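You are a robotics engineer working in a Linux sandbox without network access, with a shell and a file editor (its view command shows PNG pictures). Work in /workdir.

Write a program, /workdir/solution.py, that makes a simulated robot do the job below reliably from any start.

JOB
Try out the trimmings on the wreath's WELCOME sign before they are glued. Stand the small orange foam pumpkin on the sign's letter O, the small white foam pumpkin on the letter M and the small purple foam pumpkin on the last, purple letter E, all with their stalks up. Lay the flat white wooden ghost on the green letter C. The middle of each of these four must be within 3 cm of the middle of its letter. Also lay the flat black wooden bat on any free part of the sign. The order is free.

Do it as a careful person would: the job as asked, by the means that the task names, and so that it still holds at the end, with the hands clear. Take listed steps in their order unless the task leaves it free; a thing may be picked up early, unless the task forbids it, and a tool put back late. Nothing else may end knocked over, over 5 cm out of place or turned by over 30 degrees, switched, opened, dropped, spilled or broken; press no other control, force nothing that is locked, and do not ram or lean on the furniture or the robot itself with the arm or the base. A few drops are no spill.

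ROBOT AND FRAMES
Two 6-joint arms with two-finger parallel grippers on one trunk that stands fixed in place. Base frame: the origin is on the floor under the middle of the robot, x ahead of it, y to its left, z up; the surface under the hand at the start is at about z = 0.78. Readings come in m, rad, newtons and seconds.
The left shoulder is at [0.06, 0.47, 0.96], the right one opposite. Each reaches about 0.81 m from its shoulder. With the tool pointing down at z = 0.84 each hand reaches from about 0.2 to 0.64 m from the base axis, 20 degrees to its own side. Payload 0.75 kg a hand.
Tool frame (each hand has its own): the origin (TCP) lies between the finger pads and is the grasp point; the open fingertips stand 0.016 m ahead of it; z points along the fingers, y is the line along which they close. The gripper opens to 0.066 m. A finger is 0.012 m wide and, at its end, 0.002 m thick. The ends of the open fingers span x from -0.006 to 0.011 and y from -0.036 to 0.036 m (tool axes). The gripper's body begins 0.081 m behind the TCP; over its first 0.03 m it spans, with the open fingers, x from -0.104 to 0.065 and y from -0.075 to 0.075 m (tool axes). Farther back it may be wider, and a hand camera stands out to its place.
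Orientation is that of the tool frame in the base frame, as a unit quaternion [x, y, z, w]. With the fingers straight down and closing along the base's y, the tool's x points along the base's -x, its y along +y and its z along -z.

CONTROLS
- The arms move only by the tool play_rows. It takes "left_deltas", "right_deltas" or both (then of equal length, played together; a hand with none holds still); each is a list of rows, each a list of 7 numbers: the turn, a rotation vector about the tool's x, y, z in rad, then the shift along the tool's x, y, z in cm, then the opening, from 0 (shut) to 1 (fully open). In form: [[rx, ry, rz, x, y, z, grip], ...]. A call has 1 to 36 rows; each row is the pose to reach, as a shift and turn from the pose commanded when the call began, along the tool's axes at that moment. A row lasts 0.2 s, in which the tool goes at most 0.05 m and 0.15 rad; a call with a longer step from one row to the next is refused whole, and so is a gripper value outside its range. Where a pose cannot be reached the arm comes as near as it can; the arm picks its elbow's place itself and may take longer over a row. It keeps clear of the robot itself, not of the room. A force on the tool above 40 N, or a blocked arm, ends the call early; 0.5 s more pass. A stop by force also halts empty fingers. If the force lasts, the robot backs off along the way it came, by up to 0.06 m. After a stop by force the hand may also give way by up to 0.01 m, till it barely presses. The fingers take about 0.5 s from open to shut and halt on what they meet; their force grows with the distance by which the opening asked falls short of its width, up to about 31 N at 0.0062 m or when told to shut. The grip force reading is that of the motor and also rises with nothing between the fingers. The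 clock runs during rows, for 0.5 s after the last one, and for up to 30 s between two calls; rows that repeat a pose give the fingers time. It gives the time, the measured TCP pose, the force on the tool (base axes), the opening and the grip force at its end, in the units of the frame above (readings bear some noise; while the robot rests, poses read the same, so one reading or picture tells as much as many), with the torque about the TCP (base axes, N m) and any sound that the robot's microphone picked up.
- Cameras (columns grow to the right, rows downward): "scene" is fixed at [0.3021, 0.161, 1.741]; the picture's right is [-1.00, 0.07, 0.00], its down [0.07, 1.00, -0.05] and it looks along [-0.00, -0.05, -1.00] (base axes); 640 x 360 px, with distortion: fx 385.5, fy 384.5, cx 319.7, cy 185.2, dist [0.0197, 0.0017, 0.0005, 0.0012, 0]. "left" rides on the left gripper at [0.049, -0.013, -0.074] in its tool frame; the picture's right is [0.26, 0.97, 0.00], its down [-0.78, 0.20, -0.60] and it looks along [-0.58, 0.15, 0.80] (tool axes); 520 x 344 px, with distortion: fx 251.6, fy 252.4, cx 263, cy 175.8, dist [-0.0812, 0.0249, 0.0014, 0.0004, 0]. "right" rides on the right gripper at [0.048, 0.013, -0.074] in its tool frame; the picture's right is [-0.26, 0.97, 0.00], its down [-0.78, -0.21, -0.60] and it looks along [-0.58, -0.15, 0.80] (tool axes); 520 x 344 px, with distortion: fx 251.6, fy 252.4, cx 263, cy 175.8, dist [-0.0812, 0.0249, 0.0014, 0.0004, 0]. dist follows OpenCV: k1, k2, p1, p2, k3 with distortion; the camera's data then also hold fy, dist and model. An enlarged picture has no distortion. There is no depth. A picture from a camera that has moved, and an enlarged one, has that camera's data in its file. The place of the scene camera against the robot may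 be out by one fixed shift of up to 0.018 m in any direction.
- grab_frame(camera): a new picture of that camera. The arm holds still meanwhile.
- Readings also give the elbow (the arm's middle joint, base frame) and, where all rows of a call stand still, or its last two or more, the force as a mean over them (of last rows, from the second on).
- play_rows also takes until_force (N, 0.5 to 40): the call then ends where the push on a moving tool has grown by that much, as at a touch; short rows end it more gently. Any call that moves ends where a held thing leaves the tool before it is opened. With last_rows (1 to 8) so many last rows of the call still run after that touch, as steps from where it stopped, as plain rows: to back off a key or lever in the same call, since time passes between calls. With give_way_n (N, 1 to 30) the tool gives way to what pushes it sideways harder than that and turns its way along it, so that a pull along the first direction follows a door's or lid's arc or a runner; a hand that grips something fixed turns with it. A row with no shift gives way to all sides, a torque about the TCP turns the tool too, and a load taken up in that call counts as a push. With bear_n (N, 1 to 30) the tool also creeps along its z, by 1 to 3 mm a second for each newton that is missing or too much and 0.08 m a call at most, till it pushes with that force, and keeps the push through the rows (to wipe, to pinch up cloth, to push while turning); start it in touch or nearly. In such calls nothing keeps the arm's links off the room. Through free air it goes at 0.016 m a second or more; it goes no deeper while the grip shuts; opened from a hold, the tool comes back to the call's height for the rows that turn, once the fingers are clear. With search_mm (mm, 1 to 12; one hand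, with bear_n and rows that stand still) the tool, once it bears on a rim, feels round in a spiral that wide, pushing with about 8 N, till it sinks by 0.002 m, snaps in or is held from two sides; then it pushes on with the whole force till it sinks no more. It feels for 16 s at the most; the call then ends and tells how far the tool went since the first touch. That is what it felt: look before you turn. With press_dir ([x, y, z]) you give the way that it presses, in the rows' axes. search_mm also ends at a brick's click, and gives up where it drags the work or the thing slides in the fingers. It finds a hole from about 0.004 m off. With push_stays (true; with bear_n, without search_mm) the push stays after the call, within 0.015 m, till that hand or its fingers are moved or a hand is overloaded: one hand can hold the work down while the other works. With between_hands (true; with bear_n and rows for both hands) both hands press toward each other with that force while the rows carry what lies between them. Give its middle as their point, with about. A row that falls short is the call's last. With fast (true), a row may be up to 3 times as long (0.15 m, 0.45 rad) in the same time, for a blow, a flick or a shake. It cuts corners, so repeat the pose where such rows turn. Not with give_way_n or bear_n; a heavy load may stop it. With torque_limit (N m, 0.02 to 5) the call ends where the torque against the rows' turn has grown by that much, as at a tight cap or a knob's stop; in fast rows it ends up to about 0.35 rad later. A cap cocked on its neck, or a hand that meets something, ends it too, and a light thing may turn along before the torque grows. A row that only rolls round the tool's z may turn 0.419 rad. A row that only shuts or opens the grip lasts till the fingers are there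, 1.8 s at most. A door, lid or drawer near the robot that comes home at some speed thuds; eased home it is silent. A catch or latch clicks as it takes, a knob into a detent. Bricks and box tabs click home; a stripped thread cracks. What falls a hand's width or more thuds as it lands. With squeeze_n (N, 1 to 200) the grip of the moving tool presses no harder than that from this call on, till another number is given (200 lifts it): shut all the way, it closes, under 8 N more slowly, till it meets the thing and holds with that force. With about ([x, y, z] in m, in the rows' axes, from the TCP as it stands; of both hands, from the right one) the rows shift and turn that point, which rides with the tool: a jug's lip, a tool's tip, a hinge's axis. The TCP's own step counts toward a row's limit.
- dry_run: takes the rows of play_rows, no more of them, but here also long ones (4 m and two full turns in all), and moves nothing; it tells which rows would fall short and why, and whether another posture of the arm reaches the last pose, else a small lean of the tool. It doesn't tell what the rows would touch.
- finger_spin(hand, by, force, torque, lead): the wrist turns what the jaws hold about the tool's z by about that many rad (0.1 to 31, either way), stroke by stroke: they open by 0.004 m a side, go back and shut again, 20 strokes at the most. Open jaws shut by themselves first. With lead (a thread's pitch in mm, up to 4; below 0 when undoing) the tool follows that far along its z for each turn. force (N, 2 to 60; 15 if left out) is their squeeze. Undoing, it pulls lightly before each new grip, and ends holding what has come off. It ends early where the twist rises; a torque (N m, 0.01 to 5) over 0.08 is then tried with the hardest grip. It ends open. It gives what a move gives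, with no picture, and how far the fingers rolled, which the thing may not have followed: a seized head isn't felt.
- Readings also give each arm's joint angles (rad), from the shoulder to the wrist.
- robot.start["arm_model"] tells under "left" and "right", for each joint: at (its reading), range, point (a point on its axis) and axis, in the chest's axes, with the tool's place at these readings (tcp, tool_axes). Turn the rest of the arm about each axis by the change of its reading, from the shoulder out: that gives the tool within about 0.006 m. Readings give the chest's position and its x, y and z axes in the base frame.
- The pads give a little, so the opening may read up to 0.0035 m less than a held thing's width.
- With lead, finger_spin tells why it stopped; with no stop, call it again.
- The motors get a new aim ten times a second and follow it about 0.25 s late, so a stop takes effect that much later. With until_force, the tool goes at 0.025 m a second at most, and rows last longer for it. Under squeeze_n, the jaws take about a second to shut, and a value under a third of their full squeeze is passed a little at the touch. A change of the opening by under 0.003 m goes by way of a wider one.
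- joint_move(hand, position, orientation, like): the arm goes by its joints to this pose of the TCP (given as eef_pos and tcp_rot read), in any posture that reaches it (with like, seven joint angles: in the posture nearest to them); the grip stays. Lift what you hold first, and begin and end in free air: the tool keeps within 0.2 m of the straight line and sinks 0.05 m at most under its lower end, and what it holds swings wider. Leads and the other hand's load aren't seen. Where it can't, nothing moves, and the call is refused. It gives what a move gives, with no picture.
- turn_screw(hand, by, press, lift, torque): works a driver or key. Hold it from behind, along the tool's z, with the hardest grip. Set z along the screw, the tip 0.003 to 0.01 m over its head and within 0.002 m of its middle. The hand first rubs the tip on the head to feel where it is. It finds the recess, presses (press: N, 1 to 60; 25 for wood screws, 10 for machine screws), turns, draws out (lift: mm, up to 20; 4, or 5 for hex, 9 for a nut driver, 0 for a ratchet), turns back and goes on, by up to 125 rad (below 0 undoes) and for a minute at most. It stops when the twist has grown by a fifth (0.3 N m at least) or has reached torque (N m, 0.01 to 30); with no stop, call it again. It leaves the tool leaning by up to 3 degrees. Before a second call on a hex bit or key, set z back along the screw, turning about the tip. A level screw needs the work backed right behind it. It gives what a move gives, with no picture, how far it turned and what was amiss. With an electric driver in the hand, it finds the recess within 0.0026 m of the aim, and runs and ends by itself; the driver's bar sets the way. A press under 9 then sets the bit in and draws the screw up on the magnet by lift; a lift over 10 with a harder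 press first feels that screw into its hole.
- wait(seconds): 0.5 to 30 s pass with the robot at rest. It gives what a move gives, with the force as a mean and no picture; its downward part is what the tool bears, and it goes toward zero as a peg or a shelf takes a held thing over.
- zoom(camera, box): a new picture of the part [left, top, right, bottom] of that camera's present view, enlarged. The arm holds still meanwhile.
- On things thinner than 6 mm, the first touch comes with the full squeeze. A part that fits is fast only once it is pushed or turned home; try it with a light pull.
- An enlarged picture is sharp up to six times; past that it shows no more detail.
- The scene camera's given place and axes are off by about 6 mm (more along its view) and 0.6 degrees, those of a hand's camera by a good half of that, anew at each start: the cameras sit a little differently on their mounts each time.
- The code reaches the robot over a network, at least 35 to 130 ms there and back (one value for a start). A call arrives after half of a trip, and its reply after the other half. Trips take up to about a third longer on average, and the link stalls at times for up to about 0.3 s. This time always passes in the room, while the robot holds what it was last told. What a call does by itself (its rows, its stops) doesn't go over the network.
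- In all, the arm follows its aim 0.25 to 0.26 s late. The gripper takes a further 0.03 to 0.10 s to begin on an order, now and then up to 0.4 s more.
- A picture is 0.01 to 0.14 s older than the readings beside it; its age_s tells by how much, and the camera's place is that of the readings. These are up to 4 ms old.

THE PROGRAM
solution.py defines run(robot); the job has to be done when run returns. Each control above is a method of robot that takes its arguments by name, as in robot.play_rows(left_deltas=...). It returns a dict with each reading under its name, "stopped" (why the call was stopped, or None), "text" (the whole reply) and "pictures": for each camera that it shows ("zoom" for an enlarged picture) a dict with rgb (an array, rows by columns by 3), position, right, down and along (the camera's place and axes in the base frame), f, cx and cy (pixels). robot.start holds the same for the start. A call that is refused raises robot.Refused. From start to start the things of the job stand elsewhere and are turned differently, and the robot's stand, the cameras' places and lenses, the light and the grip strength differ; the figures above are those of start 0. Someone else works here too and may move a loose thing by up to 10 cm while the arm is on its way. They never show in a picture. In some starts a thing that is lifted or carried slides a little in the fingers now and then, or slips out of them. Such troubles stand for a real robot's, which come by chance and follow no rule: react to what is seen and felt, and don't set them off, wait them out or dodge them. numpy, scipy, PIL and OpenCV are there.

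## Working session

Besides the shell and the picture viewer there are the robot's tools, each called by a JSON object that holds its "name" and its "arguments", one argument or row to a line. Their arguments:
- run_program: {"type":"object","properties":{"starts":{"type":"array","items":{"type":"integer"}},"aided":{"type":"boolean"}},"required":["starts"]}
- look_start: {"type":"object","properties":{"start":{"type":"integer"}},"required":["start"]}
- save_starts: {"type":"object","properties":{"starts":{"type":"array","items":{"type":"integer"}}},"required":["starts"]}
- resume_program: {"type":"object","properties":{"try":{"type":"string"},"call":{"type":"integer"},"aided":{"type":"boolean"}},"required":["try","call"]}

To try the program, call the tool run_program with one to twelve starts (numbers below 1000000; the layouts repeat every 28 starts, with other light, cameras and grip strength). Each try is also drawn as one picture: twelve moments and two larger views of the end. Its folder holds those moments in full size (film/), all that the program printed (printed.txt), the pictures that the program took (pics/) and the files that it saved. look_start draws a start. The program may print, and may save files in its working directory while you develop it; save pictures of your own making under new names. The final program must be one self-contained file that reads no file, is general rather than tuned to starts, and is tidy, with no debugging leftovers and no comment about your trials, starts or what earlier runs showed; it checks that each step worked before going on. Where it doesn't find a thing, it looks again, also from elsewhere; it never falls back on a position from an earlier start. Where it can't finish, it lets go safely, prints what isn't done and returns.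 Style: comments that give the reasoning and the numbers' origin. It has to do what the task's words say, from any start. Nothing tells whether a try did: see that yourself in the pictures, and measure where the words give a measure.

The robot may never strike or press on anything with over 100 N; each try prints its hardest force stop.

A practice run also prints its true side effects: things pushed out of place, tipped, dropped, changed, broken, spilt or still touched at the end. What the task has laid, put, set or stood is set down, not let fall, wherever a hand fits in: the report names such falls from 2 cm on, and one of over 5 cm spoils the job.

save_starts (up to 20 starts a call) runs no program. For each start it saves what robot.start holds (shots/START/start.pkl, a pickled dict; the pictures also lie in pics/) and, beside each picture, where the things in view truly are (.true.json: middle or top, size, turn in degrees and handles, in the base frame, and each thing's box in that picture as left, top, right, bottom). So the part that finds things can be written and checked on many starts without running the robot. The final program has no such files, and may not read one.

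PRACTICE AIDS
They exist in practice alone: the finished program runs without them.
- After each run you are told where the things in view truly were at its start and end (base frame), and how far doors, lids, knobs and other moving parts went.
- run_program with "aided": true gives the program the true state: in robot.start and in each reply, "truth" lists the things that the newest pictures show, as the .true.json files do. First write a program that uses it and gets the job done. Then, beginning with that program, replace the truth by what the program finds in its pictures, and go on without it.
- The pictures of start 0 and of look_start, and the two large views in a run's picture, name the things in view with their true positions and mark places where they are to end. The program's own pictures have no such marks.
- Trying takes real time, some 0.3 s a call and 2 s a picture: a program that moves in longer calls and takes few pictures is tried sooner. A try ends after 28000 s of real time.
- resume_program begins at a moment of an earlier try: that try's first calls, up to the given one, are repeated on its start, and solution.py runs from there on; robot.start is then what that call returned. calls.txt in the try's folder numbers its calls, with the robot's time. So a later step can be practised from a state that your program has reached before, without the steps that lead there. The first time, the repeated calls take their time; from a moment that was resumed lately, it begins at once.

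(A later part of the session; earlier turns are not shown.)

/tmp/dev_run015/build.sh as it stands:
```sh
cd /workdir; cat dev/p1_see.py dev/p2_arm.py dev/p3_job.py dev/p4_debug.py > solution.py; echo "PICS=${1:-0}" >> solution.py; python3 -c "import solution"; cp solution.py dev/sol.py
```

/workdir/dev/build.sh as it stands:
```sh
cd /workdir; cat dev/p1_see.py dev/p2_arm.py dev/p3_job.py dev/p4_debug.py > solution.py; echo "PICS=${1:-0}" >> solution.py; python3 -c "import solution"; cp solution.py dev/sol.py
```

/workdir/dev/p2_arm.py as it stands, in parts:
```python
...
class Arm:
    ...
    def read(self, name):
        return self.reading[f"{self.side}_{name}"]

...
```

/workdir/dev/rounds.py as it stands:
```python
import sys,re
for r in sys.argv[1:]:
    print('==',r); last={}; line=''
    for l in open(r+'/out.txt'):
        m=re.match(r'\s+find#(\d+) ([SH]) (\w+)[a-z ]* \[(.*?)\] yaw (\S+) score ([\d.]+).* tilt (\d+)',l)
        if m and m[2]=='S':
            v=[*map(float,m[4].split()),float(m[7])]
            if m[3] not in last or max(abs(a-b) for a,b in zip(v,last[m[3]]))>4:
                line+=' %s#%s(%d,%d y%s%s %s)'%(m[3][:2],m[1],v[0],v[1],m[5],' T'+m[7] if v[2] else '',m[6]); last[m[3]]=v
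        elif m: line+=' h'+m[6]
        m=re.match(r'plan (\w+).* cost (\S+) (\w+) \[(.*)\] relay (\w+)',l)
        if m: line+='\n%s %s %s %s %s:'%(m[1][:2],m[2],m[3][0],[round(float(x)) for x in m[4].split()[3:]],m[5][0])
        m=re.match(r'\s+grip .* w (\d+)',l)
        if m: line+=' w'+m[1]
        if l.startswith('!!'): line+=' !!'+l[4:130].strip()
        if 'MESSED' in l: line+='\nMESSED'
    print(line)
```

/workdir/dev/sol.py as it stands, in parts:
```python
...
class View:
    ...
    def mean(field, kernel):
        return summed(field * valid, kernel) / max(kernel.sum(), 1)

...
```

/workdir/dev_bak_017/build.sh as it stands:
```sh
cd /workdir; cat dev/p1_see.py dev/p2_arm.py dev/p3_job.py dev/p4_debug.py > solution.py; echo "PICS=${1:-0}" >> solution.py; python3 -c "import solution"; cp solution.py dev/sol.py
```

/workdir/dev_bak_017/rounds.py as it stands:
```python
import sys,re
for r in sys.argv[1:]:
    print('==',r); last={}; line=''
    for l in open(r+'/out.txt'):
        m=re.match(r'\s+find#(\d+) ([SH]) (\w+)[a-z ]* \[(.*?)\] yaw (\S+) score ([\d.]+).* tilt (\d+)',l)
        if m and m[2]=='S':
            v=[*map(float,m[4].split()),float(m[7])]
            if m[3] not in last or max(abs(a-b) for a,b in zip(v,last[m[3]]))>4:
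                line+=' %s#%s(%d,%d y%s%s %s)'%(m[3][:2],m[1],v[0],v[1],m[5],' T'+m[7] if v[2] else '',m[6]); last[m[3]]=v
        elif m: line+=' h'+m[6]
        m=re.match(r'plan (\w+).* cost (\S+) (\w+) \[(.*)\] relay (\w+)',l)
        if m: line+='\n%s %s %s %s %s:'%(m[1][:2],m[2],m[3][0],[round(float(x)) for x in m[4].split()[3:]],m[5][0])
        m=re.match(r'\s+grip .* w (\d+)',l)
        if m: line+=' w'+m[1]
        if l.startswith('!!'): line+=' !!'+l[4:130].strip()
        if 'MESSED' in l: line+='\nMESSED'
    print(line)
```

```bash
cd /workdir; bash dev/build.sh; cat dev/x_mess.py >> solution.py
```

```text
(no output)
```

{"name": "run_program", "arguments": {
  "starts": [0,8,10,23,13,7],
  "aided": true
}}

```text
start 0: the program ran to its end; ended at 791 s after 303 calls; force stops 1, the hardest at 40 N; side effects: none; picture: runs/018_start0/film.png
truly, at the start (base frame, m): wooden ghost middle [0.328, 0.108, 0.781], turned -90.0 degrees; welcome sign middle [0.484, 0.06, 0.783], turned -90.0 degrees; wooden bat middle [0.467, 0.363, 0.781], turned -63.0 degrees; foam pumpkin middle [0.345, -0.144, 0.804], turned 114.0 degrees; sign face top [0.484, -0.062, 0.784], turned -91.0 degrees; foam pumpkin middle [0.277, -0.008, 0.804], turned 23.0 degrees; foam pumpkin middle [0.468, -0.216, 0.804], turned -108.0 degrees; tied mesh curl middle [0.777, 0.208, 0.824], its own corners [[0.758, 0.268, 0.803], [0.824, 0.181, 0.826], [0.809, 0.165, 0.824], [0.72, 0.222, 0.812]], 82% lying open; tied mesh curl middle [0.8, 0.144, 0.832], its own corners [[0.797, 0.171, 0.834], [0.831, 0.161, 0.832], [0.822, 0.135, 0.828], [0.771, 0.115, 0.819]], 100% lying open
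truly, at the end (base frame, m): wooden ghost middle [0.482, 0.061, 0.786], turned 147.0 degrees; welcome sign middle [0.48, 0.061, 0.783], turned -90.0 degrees; wooden bat middle [0.481, 0.231, 0.786], turned 160.0 degrees; foam pumpkin middle [0.488, -0.075, 0.809], turned 160.0 degrees; sign face top [0.48, -0.061, 0.784], turned -90.0 degrees; foam pumpkin middle [0.487, -0.007, 0.809], turned 24.0 degrees; foam pumpkin middle [0.497, -0.139, 0.809], turned -24.0 degrees
Fetching the purple pumpkin: it is no longer where it was
Fetching the bat: the fingers missed it
Fetching the bat: stopped in row 1 (left hand): the force on the tool passed its limit at 40 N (the readings are from after the stop); the commanded pose is now the measured one
All five trimmings are in place.

start 8: the program ran to its end; ended at 623 s after 253 calls; force stops 0; side effects: none; picture: runs/018_start8/film.png
truly, at the start (base frame, m): wooden ghost middle [0.354, 0.031, 0.781], turned 82.0 degrees; welcome sign middle [0.478, 0.087, 0.783], turned -88.0 degrees; wooden bat middle [0.328, 0.379, 0.781], turned -150.0 degrees; foam pumpkin middle [0.295, -0.134, 0.804], turned 6.0 degrees; sign face top [0.482, -0.034, 0.784], turned -89.0 degrees; foam pumpkin middle [0.318, -0.063, 0.804], turned 11.0 degrees; foam pumpkin middle [0.366, -0.281, 0.804], turned -49.0 degrees
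truly, at the end (base frame, m): wooden ghost middle [0.483, 0.085, 0.786], turned -30.0 degrees; welcome sign middle [0.481, 0.082, 0.783], turned -88.0 degrees; wooden bat middle [0.475, 0.253, 0.786], turned 160.0 degrees; foam pumpkin middle [0.493, -0.057, 0.809], turned -24.0 degrees; sign face top [0.486, -0.04, 0.784], turned -88.0 degrees; foam pumpkin middle [0.485, 0.018, 0.809], turned 11.0 degrees; foam pumpkin middle [0.504, -0.116, 0.809], turned -3.0 degrees; flat striped mesh piece middle [0.612, 0.6, 0.782], its own corners [[0.517, 0.727, 0.787], [0.517, 0.473, 0.79], [0.707, 0.473, 0.79], [0.707, 0.727, 0.787]], 100% lying open
mess bat it is no longer where it was
mess white pumpkin the hand did not get there
All five trimmings are in place.

start 10: the program ran to its end; ended at 810 s after 344 calls; force stops 0; side effects: none; picture: runs/018_start10/film.png
truly, at the start (base frame, m): wooden ghost middle [0.35, 0.12, 0.781], turned 173.0 degrees; welcome sign middle [0.484, 0.01, 0.783], turned -90.0 degrees; wooden bat middle [0.288, 0.275, 0.781], turned -147.0 degrees; foam pumpkin middle [0.314, -0.254, 0.804], turned 104.0 degrees; sign face top [0.484, -0.112, 0.784], turned -91.0 degrees; foam pumpkin middle [0.285, 0.021, 0.804], turned 20.0 degrees; foam pumpkin middle [0.434, -0.36, 0.804], turned 73.0 degrees
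truly, at the end (base frame, m): wooden ghost middle [0.489, 0.01, 0.786], turned -131.0 degrees; welcome sign middle [0.485, 0.01, 0.783], turned -90.0 degrees; wooden bat middle [0.487, 0.119, 0.786], turned 129.0 degrees; foam pumpkin middle [0.492, -0.123, 0.809], turned 144.0 degrees; sign face top [0.484, -0.112, 0.784], turned -91.0 degrees; foam pumpkin middle [0.485, -0.06, 0.808], turned 41.0 degrees; foam pumpkin middle [0.496, -0.192, 0.809], turned 64.0 degrees; flat striped mesh piece middle [0.612, 0.6, 0.782], its own corners [[0.517, 0.727, 0.787], [0.517, 0.473, 0.79], [0.707, 0.473, 0.79], [0.707, 0.727, 0.787]], 100% lying open
mess purple pumpkin it is no longer where it was
Parking the right hand: the hand did not get there
Fetching the bat: stopped in row 1 (left hand): the held thing left the tool; the commanded pose is now the measured one
Fetching the bat: stopped in row 1 (left hand): the held thing left the tool; the commanded pose is now the measured one
All five trimmings are in place.

start 23: the program ran to its end; ended at 882 s after 387 calls; force stops 0; side effects: none; picture: runs/018_start23/film.png
truly, at the start (base frame, m): wooden ghost middle [0.279, 0.173, 0.781], turned 92.0 degrees; welcome sign middle [0.475, 0.064, 0.783], turned 94.0 degrees; wooden bat middle [0.299, 0.373, 0.781], turned 168.0 degrees; foam pumpkin middle [0.346, -0.1, 0.804], turned 3.0 degrees; sign face top [0.466, 0.185, 0.784], turned 94.0 degrees; foam pumpkin middle [0.299, 0.055, 0.804], turned 121.0 degrees; foam pumpkin middle [0.493, -0.345, 0.804], turned -118.0 degrees
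truly, at the end (base frame, m): wooden ghost middle [0.476, 0.064, 0.786], turned 61.0 degrees; welcome sign middle [0.477, 0.064, 0.783], turned 93.0 degrees; wooden bat middle [0.474, -0.088, 0.786], turned 58.0 degrees; foam pumpkin middle [0.462, 0.195, 0.808], turned -5.0 degrees; sign face top [0.47, 0.185, 0.784], turned 93.0 degrees; foam pumpkin middle [0.47, 0.129, 0.808], turned 120.0 degrees; foam pumpkin middle [0.451, 0.262, 0.808], turned -40.0 degrees; flat striped mesh piece middle [0.612, 0.65, 0.782], its own corners [[0.517, 0.777, 0.787], [0.517, 0.523, 0.79], [0.707, 0.523, 0.79], [0.708, 0.777, 0.787]], 100% lying open
mess ghost stopped in row 9 (left hand): the held thing left the tool; the commanded pose is now the measured one
Fetching the ghost: stopped in row 16 (left hand): the held thing left the tool; the commanded pose is now the measured one
Fetching the bat: the fingers missed it
All five trimmings are in place.

start 13: the program ran to its end; ended at 939 s after 381 calls; force stops 0; side effects: none; picture: runs/018_start13/film.png
truly, at the start (base frame, m): wooden ghost middle [0.363, 0.191, 0.781], turned 97.0 degrees; welcome sign middle [0.476, 0.074, 0.783], turned -89.0 degrees; wooden bat middle [0.289, 0.43, 0.781], turned 117.0 degrees; foam pumpkin middle [0.287, -0.063, 0.804], turned 42.0 degrees; sign face top [0.479, -0.048, 0.784], turned -89.0 degrees; foam pumpkin middle [0.319, 0.038, 0.804], turned -164.0 degrees; foam pumpkin middle [0.432, -0.323, 0.804], turned 159.0 degrees
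truly, at the end (base frame, m): wooden ghost middle [0.474, 0.072, 0.786], turned -58.0 degrees; welcome sign middle [0.474, 0.071, 0.783], turned -88.0 degrees; wooden bat middle [0.477, 0.182, 0.786], turned 141.0 degrees; foam pumpkin middle [0.485, -0.066, 0.809], turned 163.0 degrees; sign face top [0.478, -0.05, 0.784], turned -88.0 degrees; foam pumpkin middle [0.479, 0.005, 0.809], turned -164.0 degrees; foam pumpkin middle [0.495, -0.131, 0.809], turned -169.0 degrees
All five trimmings are in place.

start 7: the program ran to its end; ended at 719 s after 314 calls; force stops 0; side effects: none; picture: runs/018_start7/film.png
truly, at the start (base frame, m): wooden ghost middle [0.365, 0.268, 0.781], turned -92.0 degrees; welcome sign middle [0.467, 0.129, 0.783], turned -96.0 degrees; wooden bat middle [0.298, 0.444, 0.781], turned -126.0 degrees; foam pumpkin middle [0.292, -0.071, 0.804], turned -18.0 degrees; sign face top [0.454, 0.008, 0.784], turned -97.0 degrees; foam pumpkin middle [0.348, 0.105, 0.804], turned 83.0 degrees; foam pumpkin middle [0.487, -0.329, 0.804], turned 130.0 degrees; tied mesh curl middle [0.776, 0.208, 0.824], its own corners [[0.758, 0.268, 0.803], [0.824, 0.181, 0.826], [0.809, 0.166, 0.824], [0.72, 0.222, 0.812]], 82% lying open; tied mesh curl middle [0.813, 0.217, 0.834], its own corners [[0.816, 0.263, 0.806], [0.829, 0.172, 0.842], [0.825, 0.171, 0.844], [0.804, 0.26, 0.807]], 57% lying open
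truly, at the end (base frame, m): wooden ghost middle [0.46, 0.128, 0.786], turned 153.0 degrees; welcome sign middle [0.46, 0.126, 0.783], turned -96.0 degrees; wooden bat middle [0.462, 0.26, 0.786], turned -147.0 degrees; foam pumpkin middle [0.454, -0.007, 0.808], turned -20.0 degrees; sign face top [0.447, 0.005, 0.784], turned -96.0 degrees; foam pumpkin middle [0.457, 0.063, 0.808], turned 63.0 degrees; foam pumpkin middle [0.449, -0.075, 0.808], turned 103.0 degrees
mess white pumpkin the hand did not get there
Fetching the bat: the fingers missed it
Fetching the bat: the fingers missed it
All five trimmings are in place.
```

```bash
cd /workdir; for r in runs/018_*; do python3 dev/rounds.py $r | sed -n -e '1p' -e '/MESSED/,$p' | cut -c1-420; done
```

```text
== runs/018_start0
MESSED wh#36(369,-134 y-180 1.04)
gh 4.2 l [4, 0] F: h0.67 h0.68 w38 w38 w53 gh#43(494,56 y146 0.93)
pu 3.5 r [-20, 40] r: h0.99 h0.78 pu#52(405,-271 y-180 T89 1.07)
pu 4.0 r [0, 40] r: h0.80 h0.88 w47 w47 w66 pu#61(347,-61 y-84 T49 1.14)
pu 5.7 l [-70, 15] r: h1.09 h1.06 w47 w47 w66 pu#70(383,-43 y-180 1.14)
pu 0.7 r [50, 5] F: h1.14 h1.15 w47 w47 w66 pu#79(508,-146 y-180 1.11)
wh 0.8 r [50, 15] F: h1.08 h1.01 w48 w48 w66 wh#89(493,-76 y-180 0.90)
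or 3.0 l [-70, 30] F: h1.13 h1.09 w49 w49 w66 or#99(496,-14 y-180 1.11)
ba 8.4 l [-90, 0] F: h0.90 h0.90 w0 w49 ba#108(400,228 y-92 0.92)
ba 9.4 l [-140, 0] F: h0.62 h0.63 w0 !!'stopped in row 1 (left hand): the force on the tool passed its limit at 40 N '] t 720.3 ba#116(427,233 y-135 0.94)
ba 3.6 l [45, 0] F: h0.63 h0.73 h0.73 w30 w30 w45 si#121(488,56 y-90 0.51) gh#122(489,56 y146 0.92) ba#126(488,226 y160 0.92)
== runs/018_start10
MESSED wh#35(318,-225 y132 T49 1.00)
gh 9.2 l [-88, 5] F:
pu 0.0 r [20, 0] F: h1.12 h1.15 w48 w48 w65 pu#43(477,-174 y-180 1.12)
gh 9.2 l [-88, 5] F:
wh 3.1 r [-20, 40] r: h1.03 h1.00 h1.01 w43 w43 w65 wh#54(306,-53 y-180 1.04)
gh 9.2 l [-88, 5] F:
wh 0.3 r [60, 5] F: h1.08 h1.08 w47 w47 w65 wh#63(472,-106 y-180 0.98)
gh 9.2 l [-88, 5] F:
or 0.9 r [60, 20] F: h1.13 h1.11 w47 w47 w65 wh#72(476,-107 y-180 0.96) or#73(466,-43 y-180 1.13)
gh 9.2 l [-88, 5] F:
ba 5.2 l [-88, 0] F: h0.94 h0.93 !!'stopped in row 1 (left hand): the held thing left the tool'] t 511.9 w38 gh#78(374,110 y-178 0.96) wh#80(472,-106 y-180 0.97) ba#82(370,181 y102 0.94)
gh 11.7 l [-126, 0] l:
ba 2.7 l [-78, 0] F: h0.93 h0.92 !!'stopped in row 1 (left hand): the held thing left the tool'] t 562.6 w38 gh#86(372,80 y-175 0.95) ba#90(360,162 y102 0.95)
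gh 9.0 l [-85, 5] F:
ba 2.2 l [-78, 0] F: h0.94 h0.94 w30 w30 w45 ba#99(468,91 y130 0.94)
gh 7.3 l [0, 0] l: h0.95 h0.87 w38 w38 w53 gh#104(302,58 y134 0.95)
gh 1.9 l [-136, 0] F: h0.96 h0.95 w41 w41 w55 gh#113(469,27 y-130 0.94)
ba 2.7 l [-50, 5] F: h0.93 h0.93 w30 w30 w45 ba#126(469,133 y129 0.93)
== runs/018_start13
MESSED wh#36(308,-62 y-108 T49 1.06)
gh 3.6 l [-2, 0] F: h0.82 h0.84 w38 w38 w53 gh#43(474,77 y-58 0.89)
pu 3.3 r [50, 40] r: h0.78 h0.84 w46 w45 w65 pu#53(338,-147 y-108 T49 1.15)
pu 3.7 r [80, 40] r: h1.06 h1.03 h1.05 w45 w45 w65 pu#63(345,-146 y-180 1.17)
pu 0.2 r [50, 5] F: h1.15 h1.14 w48 w48 w66 pu#72(492,-125 y-180 1.15)
wh 3.6 r [80, 40] r: h0.78 h1.02 h0.93 h0.99 w43 w43 w66 wh#84(318,-59 y-180 1.09)
wh 0.7 r [60, 15] F: h1.10 h1.07 w40 w40 w65 wh#93(479,-55 y-36 T89 0.69) h0.89
wh 7.0 r [80, 15] r: h0.76 h0.86 h0.81 h0.79 w42 w41 w66 wh#105(323,-46 y-12 T49 1.08)
wh 3.8 r [-10, 0] r: h0.97 h0.94 w46 w45 w65 wh#114(334,-69 y-180 1.07)
wh 0.7 r [50, 15] F:
or 1.0 l [-60, 25] F: h1.13 h1.07 w47 w47 w66 or#124(477,11 y-180 1.15)
wh 0.7 r [50, 15] F: h1.10 h1.08 w47 w47 w66 si#129(479,74 y-88 0.58) pu#131(499,-126 y-180 1.15) wh#132(486,-55 y-180 0.95) or#133(483,9 y-180 1.13)
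ba 8.3 l [-82, 0] F: h0.93 h0.93 w34 w34 si#137(474,74 y-88 0.43) w49 pu#140(494,-127 y-180 1.16) wh#141(481,-55 y-180 0.95) or#142(477,9 y-180 1.16) ba#143(474,184 y142 0.91)
== runs/018_start23
MESSED wh#36(366,-105 y-132 T49 0.94)
gh 0.7 l [-3, 0] F: h0.86 h0.88 w41 !!'stopped in row 16 (left hand): the held thing left the tool'] t 303.1 w55 gh#42(410,93 y67 0.94)
gh 1.0 l [-24, 0] F: h0.87 h0.89 w41 w41 w55 gh#51(472,56 y61 0.94)
pu 3.3 r [70, 40] l: h0.77 h0.85 w47 w45 w65 pu#61(332,-20 y-108 T49 1.15)
pu 3.8 l [-100, 5] l: h1.11 h1.11 w46 w46 w65 pu#70(338,124 y-180 1.14)
pu 0.1 l [-70, 0] F: h1.14 h1.15 w47 w47 w65 pu#79(447,253 y-180 1.12)
wh 4.3 r [40, 30] l: h0.98 h0.96 w47 w47 w65 wh#89(319,-38 y-180 0.99)
wh 0.4 l [-60, 5] F: h1.11 h1.09 w49 w49 w65 wh#98(457,188 y-180 0.96)
or 0.1 l [-60, 0] F: h1.15 h1.15 w47 w47 w65 or#108(466,121 y-180 1.15)
ba 4.2 l [-84, 5] F: h0.93 h0.93 w0 w37 ba#117(334,214 y67 0.94)
ba 3.2 l [-114, 0] r: h0.94 h0.94 w34 w34 w50 ba#126(294,-39 y90 0.94)
ba 0.1 r [90, 0] F: h0.92 h0.94 w34 w34 w50 ba#135(469,-94 y58 0.94)
== runs/018_start7
MESSED wh#36(280,-222 y-180 1.05)
gh 3.1 l [-10, 0] F: h0.92 h0.83 w38 w38 w53 gh#43(464,131 y153 0.96)
pu 3.1 r [-50, 40] r: h0.86 h0.93 w46 w46 w65 pu#53(310,-47 y-108 T49 1.15)
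pu 3.2 r [80, 40] r: h1.09 h1.08 w46 w46 w65 pu#62(321,-43 y-180 1.13)
pu 0.4 r [60, 10] F: h1.15 h1.15 w49 w49 w65 pu#71(454,-72 y-180 1.12)
wh 1.2 r [30, 20] F: h1.10 h1.06 w49 w49 w65 wh#81(453,-5 y-180 0.87)
or 0.5 l [-50, 10] F: h1.17 h1.15 w48 w48 w65 wh#90(460,-7 y-180 0.87) or#91(461,63 y-180 1.09)
ba 8.3 l [-80, 0] F: h0.93 h0.92 w19 w50 si#95(460,127 y-96 0.60) gh#96(459,129 y154 0.95) pu#97(450,-74 y-180 1.13) wh#98(456,-8 y-180 0.87) or#99(456,62 y-180 1.10) ba#100(395,292 y102 0.94)
ba 9.5 l [-78, 0] F: h0.91 h0.85 h0.92 h0.90 h0.87 w0 w37 wh#109(446,-4 y-180 0.89) ba#111(461,262 y-148 0.91)
== runs/018_start8
MESSED pu#35(382,-278 y-108 T49 1.06) wh#36(314,-106 y-180 1.06)
gh 3.3 l [9, 0] F: h0.93 h0.92 w38 w38 w53 gh#43(468,98 y-31 0.92)
pu 3.2 r [70, 40] r: h0.88 h0.95 w47 w47 w65 pu#53(291,18 y-108 T49 1.16)
pu 3.3 l [-110, 0] r: h1.08 h1.08 w46 w46 w65 pu#62(330,25 y-180 1.15)
pu 0.2 r [60, 5] F: h1.14 h1.14 w47 w47 w66 si#69(469,89 y-88 0.66) pu#71(493,-106 y-180 1.14)
wh 1.2 r [90, 20] F: h1.01 h1.02 w47 w47 w66 wh#81(484,-43 y-180 0.95)
or 1.0 l [-60, 25] F: h1.13 h1.12 w47 w47 w66 or#91(473,26 y-180 1.13)
ba 0.5 l [30, 0] F: h0.95 h0.94 w35 w35 w50 ba#101(464,260 y160 0.93)
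```

```bash
cd /workdir; grep -n -B14 -A4 'passed its limit' runs/018_start0/out.txt | cut -c1-210; grep -h -B3 -A2 -E "out of reach|can't take" runs/018_start10/out.txt | cut -c1-330
```

```text
301-  find#105 S purple pumpkin [ 505.2 -145.2] yaw -180 score 1.12/0.00 up 1 tilt 0 same 0.30
302-  find#106 S white pumpkin [492.  -75.2] yaw -180 score 0.92/0.52 up 1 tilt 0 same 0.37
303-  find#107 S orange pumpkin [494.8 -13.2] yaw -180 score 1.09/0.00 up 1 tilt 0 same 0.10
304-  find#108 S bat [400.8 228.8] yaw -92 score 0.92/0.40 up 1 tilt 0 same 0.00
305-plan bat cost 9.4 left [ 391.7  195.4  796.  -140.     0. ] relay False
306-    move l [ 392.  195.  866. -140.    0.] err [ 1.  -0.2 -0.4  0.5 -0. ] lead [ 1. -2. -0.  1.  2. -4.] F [2.3, -1.3, 6.7] t 708.6 dir [1 1 1 0 0 0] wp 61
307-  find#109 H bat [401.2 228.8] yaw -90 score 0.62/0.39 up 1 tilt 0 same 0.00
308-    move l [ 393.  195.  836. -138.    0.] err [-0.7  0.4 -0.3 -0.2  0. ] lead [ 0. -1. -3.  1.  1.  6.] F [2.2, -1.8, 5.9] t 710.8 dir [1 1 1 0 0 1] wp 57
309-  find#110 H bat [401.2 228.8] yaw -92 score 0.63/0.41 up 1 tilt 0 same 0.00
310-    move l [ 392.  195.  808. -140.    0.] err [-1.   1.1 -1.1  0.2  0.1] lead [ 1. -3. -3.  0. -2. -4.] F [-2.6, 2.8, 5.3] t 713.0 dir [1 1 1 0 0 0] wp 53
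311-    move l [ 392.  195.  798. -140.    0.] err [-0.5  0.7 -1.   0.2  0.1] lead [ 2. -6.  1. -0. -8. -5.] F [-2.6, 3.1, 4.8] t 714.8 dir [1 1 1 0 0 0] wp 52
312-    nudge -2.4 at [391.6 196.1 796.6] ez 796.0 F [-2.9, 3.7, 9.5] T [0.2, 0.34, 0.12]
313-    nudge 5.1 at [391.6 196.1 796.6] ez 796.0 F [-4.3, 3.7, 1.9] T [-0.33, -0.46, -0.02]
314-  grip bat w 0.0 f 10.7 off [-0.5  0.6  0.6] F [-1.4, 0.8, 1.8] t 719.3
315:!! ['stopped in row 1 (left hand): the force on the tool passed its limit at 40 N '] t 720.3
316-    move l [ 389.  199.  930. -140.    0.] err [ 0.6 -1.1  8.5 -0.1 -0.2] lead [  0. -24. -11.   1.   5.  -1.] F [0.6, -0.5, -9.6] t 722.7 dir [1 0 0 1 1 0] wp 72
317-    move l [ 220.  700. 1000.   45.    0.] err [-0.6 -0.5 -1.2  0.1  0.2] lead [ -2.   3. -19.   1.  11.  -2.] F [-5.5, -10.1, -5.4] t 731.2 dir [0 1 0 1 1 0] wp 79
318-  find#111 S sign [490.6  54.8] yaw -90 score 0.55/0.00 up 1 tilt 0 same 0.00
319-  find#112 S ghost [491.2  54.8] yaw 146 score 0.93/0.50 up 1 tilt 0 same 0.01
  find#22 S bat [371.2 202. ] yaw 92 score 0.94/0.42 up 1 tilt 0 same 0.00
    move r [ 459. -325.  856.   20.  -38.] err [ 0.8 -0.4 -1.8  0.2 -0.5] lead [  3. -15.  16.  -1. -10.   9.] F [6.2, 1.2, 5.4] t 198.1 dir [1 1 1 0 0 1] wp 117
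  find#23 H purple pumpkin [ 478.4 -267.6] yaw -180 score 0.54/0.00 up 1 tilt 0 same 0.00
!! ['right hand out of reach, approached as far as the arm can: row 5 (row 5: joint 5 at its end (1 is at the shoulder); short by 0.009 m and 0.0 rad)'] t 199.9
    move r [ 220. -700. 1000.  -45.    0.] err [ 0.4 -0.5  3.3 -0.4  0.5] lead [ -1.  -2. -11.  -0.   2.   3.] F [-6.1, 9.8, -6.1] t 205.4 dir [0 1 0 1 1 1] wp 80
  find#24 S sign [466.6  26.6] yaw -90 score 0.67/0.00 up 1 tilt 0 same 0.00
```

```bash
cd /workdir; cat dev/crops.py; ls runs/018_start13/pics | wc -l; grep -n -A14 'plan white pumpkin cost 0.7' runs/018_start13/out.txt | head -22 | cut -c1-170; grep -A10 'plan bat cost 4.2' runs/018_start23/out.txt | cut -c1-170
```

```text
import sys,pickle,numpy as np,cv2
sys.path.insert(0,'dev'); import sol as S
from weak import view_of
ims=[]
for a in sys.argv[1:]:
    d,ix=a.split(':'); L=pickle.load(open('runs/'+d+'/log.pkl','rb'))
    for i in map(int,ix.split(',')):
        v,name,area,known,found,truth=L[i]; f=found[0]
        im,val=view_of(v).from_above(S.grid(S.around(f['xy'],0.06),0.0004)[:300,:300],f['floor']+(0.003 if name in S.OUTLINES else 0.018))
        im=np.ascontiguousarray(im[...,::-1].astype('uint8')); im[val==0]=(60,0,0)
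        tl=[t.get('tilt') for t in (truth or []) if 'centre' in t and np.hypot(*(np.array(t['centre'][:2])-f['xy']))<0.04 and t['name']!='welcome sign']
        cv2.putText(im,'%s#%d %s %.2f %s'%(d.split('start')[1],i,name[:6],f['score'],tl),(2,14),0,0.5,(0,255,0),1); cv2.circle(im,(150,150),2,(0,0,255),-1); ims.append(im)
ims+=[0*ims[0]]*(-len(ims)%5)
cv2.imwrite('m.png',np.vstack([np.hstack(ims[k:k+5]) for k in range(0,len(ims),5)]))
286
260:plan white pumpkin cost 0.7 right [319.4 -57.9 803.7  60.   15. ] relay False
261-    move r [310. -74. 871.  60.  15.] err [-1.9 -1.4 -1.7  0.2 -0.5] lead [ 2. -6.  1.  1. -6. -1.] F [-1.0, -1.9, 4.5] t 598.3 dir [1 1 1 1 0 0] wp 43
262-  find#87 H white pumpkin [320.3 -53.3] yaw -180 score 1.10/0.53 up 1 tilt 0 same 0.00
263-    move r [316. -60. 842.  60.  15.] err [-0.1 -1.7  0.3  0.3 -0.3] lead [  4.  -3. -10.  -5. -10.   7.] F [-6.8, -10.8, 2.9] t 600.6 dir [1 1 0 0 0 1] wp 40
264-  find#88 H white pumpkin [320.7 -54.1] yaw -180 score 1.07/0.51 up 1 tilt 0 same 0.00
265-    move r [322. -52. 804.  60.  15.] err [-1.1  0.4 -0.5  0.1 -0.2] lead [ -0.  -6.  -7.   1. -12.  -2.] F [-6.9, -11.0, 4.5] t 603.3 dir [1 1 0 0 0 1] wp 36
266-  grip white pumpkin w 40.6 f 11.5 off [0.5 2.8 0.1] F [-0.9, -1.4, 4.0] t 606.1
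267-    move r [485. -55. 834.  80.  15.] err [-2.6  0.6 -1.2  0.2 -0.1] lead [-3. -7. -9.  0. -5. -5.] F [-19.4, -15.0, 0.4] t 610.0 dir [0 1 0 1 1 0] wp 62
268-  grip white pumpkin w 40.6 f 10.9 off [-2.6  0.6 24.8] F [-19.4, -15.0, 0.4] t 610.0
269-  find#89 S sign [474.   76.6] yaw -89 score 0.48/0.00 up 1 tilt 0 same 0.00
270-    move r [483. -54. 814.  80.  15.] err [-1.1  1.1 -2.   0.3 -0. ] lead [  0. -11.   3.   1.  -6.  -2.] F [-3.6, -3.8, 4.8] t 615.1 dir [1 1 1 1 0 0] wp 59
271-    nudge -3.0 at [480.8 -52.5 808.6] ez 813.4 F [-1.8, -2.5, 5.1] T [-0.22, 0.21, 0.12]
272-    nudge -3.0 at [481.  -52.1 806.5] ez 811.4 F [-1.2, -0.9, 4.7] T [-0.28, 0.2, 0.1]
273-    nudge -3.0 at [481.5 -51.4 805.7] ez 809.2 F [2.8, 1.5, 5.5] T [-0.28, 0.2, 0.12]
274-    nudge -3.0 at [481.4 -51.6 804. ] ez 808.8 F [-1.2, 0.1, 8.0] T [-0.36, 0.24, 0.1]
--
344:plan white pumpkin cost 0.7 right [335.8 -67.6 803.7  50.   15. ] relay False
345-plan orange pumpkin cost 1.0 left [319.9  40.3 804.  -60.   25. ] relay False
346-    move l [305.  66. 867. -60.  25.] err [-0.5 -1.5  0.3 -0.1 -0.1] lead [  0.  -5.   7.  -3. -10.   1.] F [2.4, -3.3, 5.4] t 794.3 dir [1 1 1 1 0 0] wp 31
347-  find#117 H orange pumpkin [318.   40.4] yaw -180 score 1.13/0.04 up 1 tilt 0 same 0.00
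348-    move l [310.  54. 840. -60.  25.] err [ 0.8 -0.   1.4 -0.1  0.1] lead [  3.  -2. -12.  -8. -11.  14.] F [-5.9, 12.5, 3.7] t 796.5 dir [1 1 0 0 0 1] wp 28
349-  find#118 H orange pumpkin [317.2  42. ] yaw -180 score 1.07/0.09 up 1 tilt 0 same 0.00
plan bat cost 4.2 left [355.4 262.8 796.7 -84.5   5. ] relay False
    move l [355. 269. 866. -84.   5.] err [ 0.1 -0.8  0.7 -0.1  0.1] lead [ 2. -0.  1.  0. -5.  3.] F [2.2, -0.1, 6.3] t 736.2 dir [1 1 1 1 0 0] wp 49
  find#110 H bat [362.  237.2] yaw 96 score 0.93/0.39 up 1 tilt 0 same 0.00
    move l [355. 267. 837. -84.   5.] err [-0.1  0.3 -0.5  0.1 -0. ] lead [ 2. -1. -2.  3. -0. -1.] F [-2.5, 3.0, 3.7] t 738.7 dir [1 1 1 1 0 0] wp 43
  find#111 H bat [361.2 237.2] yaw 96 score 0.93/0.41 up 1 tilt 0 same 0.00
    move l [354. 265. 809. -84.   5.] err [-0.  -1.4  0.3  0.   0.2] lead [ 1. -1. -0. -4. -1.  3.] F [1.9, -3.1, 6.1] t 741.0 dir [1 1 1 1 0 0] wp 38
    move l [355. 264. 799. -84.   5.] err [-0.4  0.   0.2  0.1  0.2] lead [ 3.  2. -4. -8.  2.  7.] F [0.8, -1.0, 6.7] t 742.9 dir [1 1 1 1 0 0] wp 36
    nudge -1.7 at [354.  264.4 797.8] ez 796.9 F [-1.8, -0.6, 9.5] T [0.3, 0.27, -0.03]
    nudge -1.7 at [354.  264.4 797.8] ez 796.9 F [-1.9, 1.6, 15.4] T [0.4, 0.42, -0.08]
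    nudge 5.2 at [353.6 264.4 797.8] ez 797.0 F [-2.3, 1.0, 2.1] T [-0.21, -0.16, 0.13]
  grip bat w 0.0 f 25.5 off [-0.4  1.1  1.5] F [-2.4, 1.2, 3.2] t 748.6
```

```bash
cd /workdir; python3 dev/crops.py 018_start13:84,87,88,93 018_start23:109,110,111,117 018_start0:100,108 018_start7:92,94,100,111 018_start10:74
```

```text
(no output)
```

View /workdir/m.png

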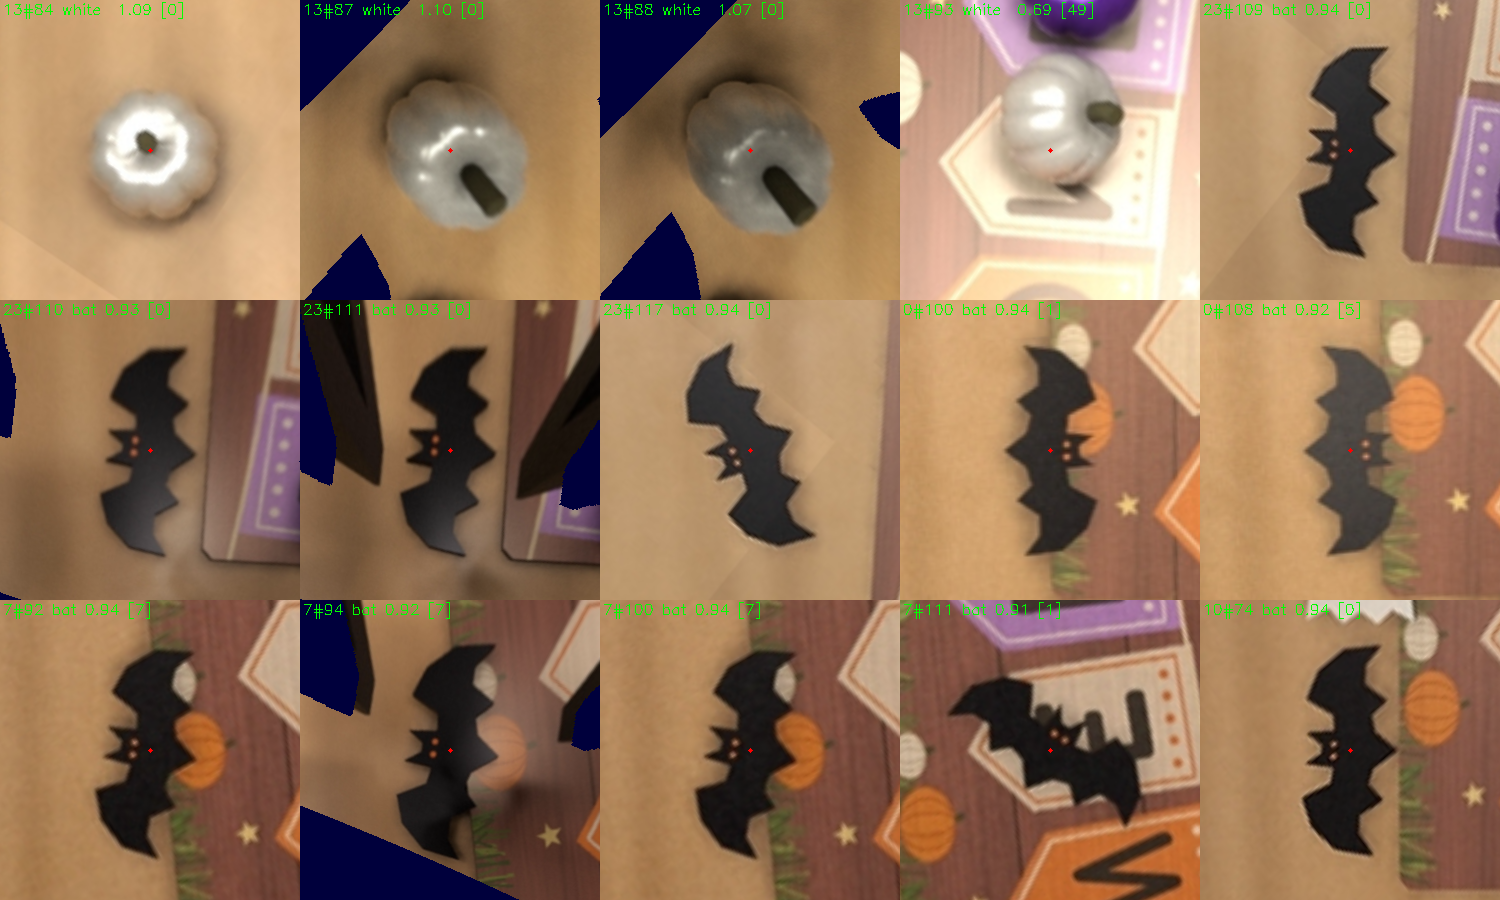

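```bash
cd /workdir; grep -n -E ' (600|603|606)\.' runs/018_start13/calls.txt | cut -c1-150; grep -h -E 'grip [a-z]+ pumpkin' runs/01[56]_*/out.txt | awk '{print int($5)}' | sort -n | uniq -c | tr '\n' ';'; cat > solution.py <<'E'
def run(robot):
    def show(tag):
        r=robot.grab_frame(camera="right")
        print(tag,r["right_gripper_width"] if "right_gripper_width" in r else "",[(t.get("centre"),t.get("tilt")) for t in r.get("truth",[]) if t["name"]=="foam pumpkin"])
    print(robot.start["right_eef_pos"])
    show("before")
    r=robot.play_rows(right_deltas=[[0,0,0,0,0,0,0]]*4,squeeze_n=12); print(r["right_gripper_width"],r["right_eef_pos"])
    show("after")
E
```

```text
242:242 600.6 s play_rows
243:243 600.8 s grab_frame
244:244 603.3 s play_rows
245:245 606.1 s play_rows
      2 44;     10 45;     15 46;     73 47;     52 48;     38 49;     50 65;     50 66;
```

{"name": "resume_program", "arguments": {
  "try": "018_start13",
  "call": 244,
  "aided": true
}}

```text
start 13: the program ran to its end; ended at 606 s after 3 calls; force stops 0; side effects: pumpkin is still touched; picture: runs/019_start13/film.png
truly, at the start (base frame, m): wooden ghost middle [0.363, 0.191, 0.781], turned 97.0 degrees; welcome sign middle [0.476, 0.074, 0.783], turned -89.0 degrees; wooden bat middle [0.289, 0.43, 0.781], turned 117.0 degrees; foam pumpkin middle [0.287, -0.063, 0.804], turned 42.0 degrees; sign face top [0.479, -0.048, 0.784], turned -89.0 degrees; foam pumpkin middle [0.319, 0.038, 0.804], turned -164.0 degrees; foam pumpkin middle [0.432, -0.323, 0.804], turned 159.0 degrees
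truly, at the end (base frame, m): wooden ghost middle [0.475, 0.074, 0.786], turned -59.0 degrees; welcome sign middle [0.475, 0.074, 0.783], turned -89.0 degrees; wooden bat middle [0.397, 0.245, 0.785], turned 98.0 degrees; foam pumpkin middle [0.321, -0.062, 0.806], turned 51.0 degrees; sign face top [0.477, -0.048, 0.784], turned -89.0 degrees; foam pumpkin middle [0.319, 0.038, 0.804], turned -164.0 degrees; foam pumpkin middle [0.492, -0.129, 0.809], turned -170.0 degrees; flat striped mesh piece middle [0.612, 0.7, 0.782], its own corners [[0.517, 0.827, 0.787], [0.517, 0.573, 0.79], [0.707, 0.573, 0.79], [0.708, 0.827, 0.787]], 100% lying open
[0.3246, -0.0601, 0.8031]
before  [([0.32, -0.061, 0.804], 0), ([0.319, 0.038, 0.804], 0), ([0.492, -0.129, 0.809], 1)]
0.0473 [0.3259, -0.0583, 0.8034]
after  [([0.321, -0.062, 0.806], 4), ([0.319, 0.038, 0.804], 0), ([0.492, -0.129, 0.809], 1)]
```

```bash
cd /workdir; ls runs/019_start13/pics | tail -6; python3 -c "
import cv2,glob,numpy as np
f=sorted(glob.glob('runs/019_start13/pics/*right.png'))[-2:]
cv2.imwrite('m.png',np.hstack([cv2.imread(x) for x in f]))"; grep -n -B12 -A8 'grip white pumpkin w 40' runs/018_start13/out.txt | grep '!!'
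```

```text
281_right.json
281_right.png
283_right.json
283_right.png
```

View /workdir/m.png

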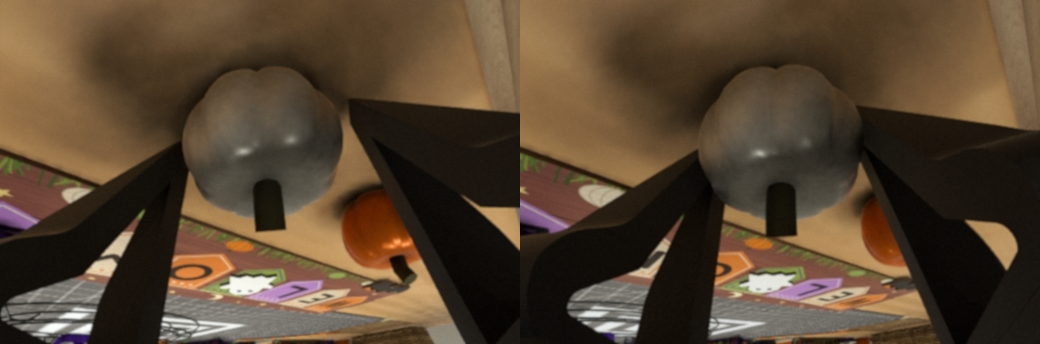

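```bash
cd /workdir; cat > dev/moves.py <<'E'
import re,glob,sys,numpy as np
np.set_printoptions(precision=1,suppress=True,linewidth=200)
for pat in sys.argv[1:]:
    kinds={}
    for r in sorted(glob.glob(pat)):
        L=open(r+'/out.txt').read().split('MESSED')[-1].split('\n')
        for p,l,n in zip(L,L[1:],L[2:]):
            m=re.match(r'\s+move (\w) \[(.*?)\] err \[(.*?)\] lead',l)
            if not m: continue
            e=np.array(m[3].split(),float); a=np.array(m[2].split(),float)
            g=re.match(r'\s+grip .* f ([\d.]+)',p)
            if g and float(g[1])>5 and a[2]>818 and 'nudge' not in n: kinds.setdefault('carry1',[]).append(e)
            if 'find' in p and 'grip' in n and 'pumpkin' in n: kinds.setdefault('pk down',[]).append(e)
            if 'nudge' in n and a[2]<805: kinds.setdefault('flat down',[]).append(e)
            if 'nudge' in n and a[2]>=805: kinds.setdefault('pk set',[]).append(e)
            if re.match(r'\s+grip (ghost|bat) w \S+ f 0',n): kinds.setdefault('flat set',[]).append(e)
    for k,v in sorted(kinds.items()): v=np.array(v)[:,:3]; print(pat,k,len(v),'mean',v.mean(0),'sd',v.std(0),'min',v.min(0),'max',v.max(0))
E
python3 dev/moves.py 'runs/016_*' 'runs/018_*'; grep -h -o 'wp -\?[0-9]*' runs/018_*/out.txt | awk '{print $2}' | sort -n | head -20 | tr '\n' ' '
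```

```text
runs/016_* carry1 72 mean [-0.1 -0.4 -1.4] sd [1.9 2.  3.6] min [-4.4 -4.6 -8.2] max [6.4 5.5 9.1]
runs/016_* flat down 28 mean [-0.   0.3  0.7] sd [1.1 0.7 1.1] min [-2.3 -1.3 -1.2] max [3.6 1.9 2.7]
runs/016_* flat set 24 mean [-0.2  0.2 -0.2] sd [1.2 0.9 2.3] min [-1.9 -2.1 -4. ] max [2.  1.9 3.9]
runs/016_* pk down 50 mean [ 0.3 -0.   0.1] sd [1.3 1.  1.4] min [-3.2 -2.8 -2.9] max [4.1 1.9 5.3]
runs/016_* pk set 50 mean [-0.1 -0.1  0.3] sd [1.1 1.3 2.2] min [-2.6 -4.9 -6.5] max [2.8 3.4 7.1]
runs/018_* carry1 48 mean [-0.4 -0.1 -1. ] sd [1.3 1.  2.2] min [-3.5 -2.3 -7.2] max [3.2 1.6 4.7]
runs/018_* flat down 22 mean [ 0.  -0.   0.3] sd [0.7 0.6 1.1] min [-1.2 -1.2 -2.1] max [1.4 1.2 2.3]
runs/018_* flat set 14 mean [ 0.1  0.6 -0.3] sd [1.  0.8 1.6] min [-1.2 -0.8 -2.7] max [2.1 2.  2. ]
runs/018_* pk down 34 mean [ 0.2  0.1 -0. ] sd [1.2 1.  1.1] min [-2.4 -1.8 -2.7] max [2.8 2.8 2.1]
runs/018_* pk set 34 mean [-0.1 -0.3 -0.9] sd [1.  1.2 1.3] min [-1.6 -3.6 -3.5] max [3.5 1.7 2.9]
7 11 13 14 14 14 14 15 16 16 17 18 18 18 19 19 19 19 19 19 
```

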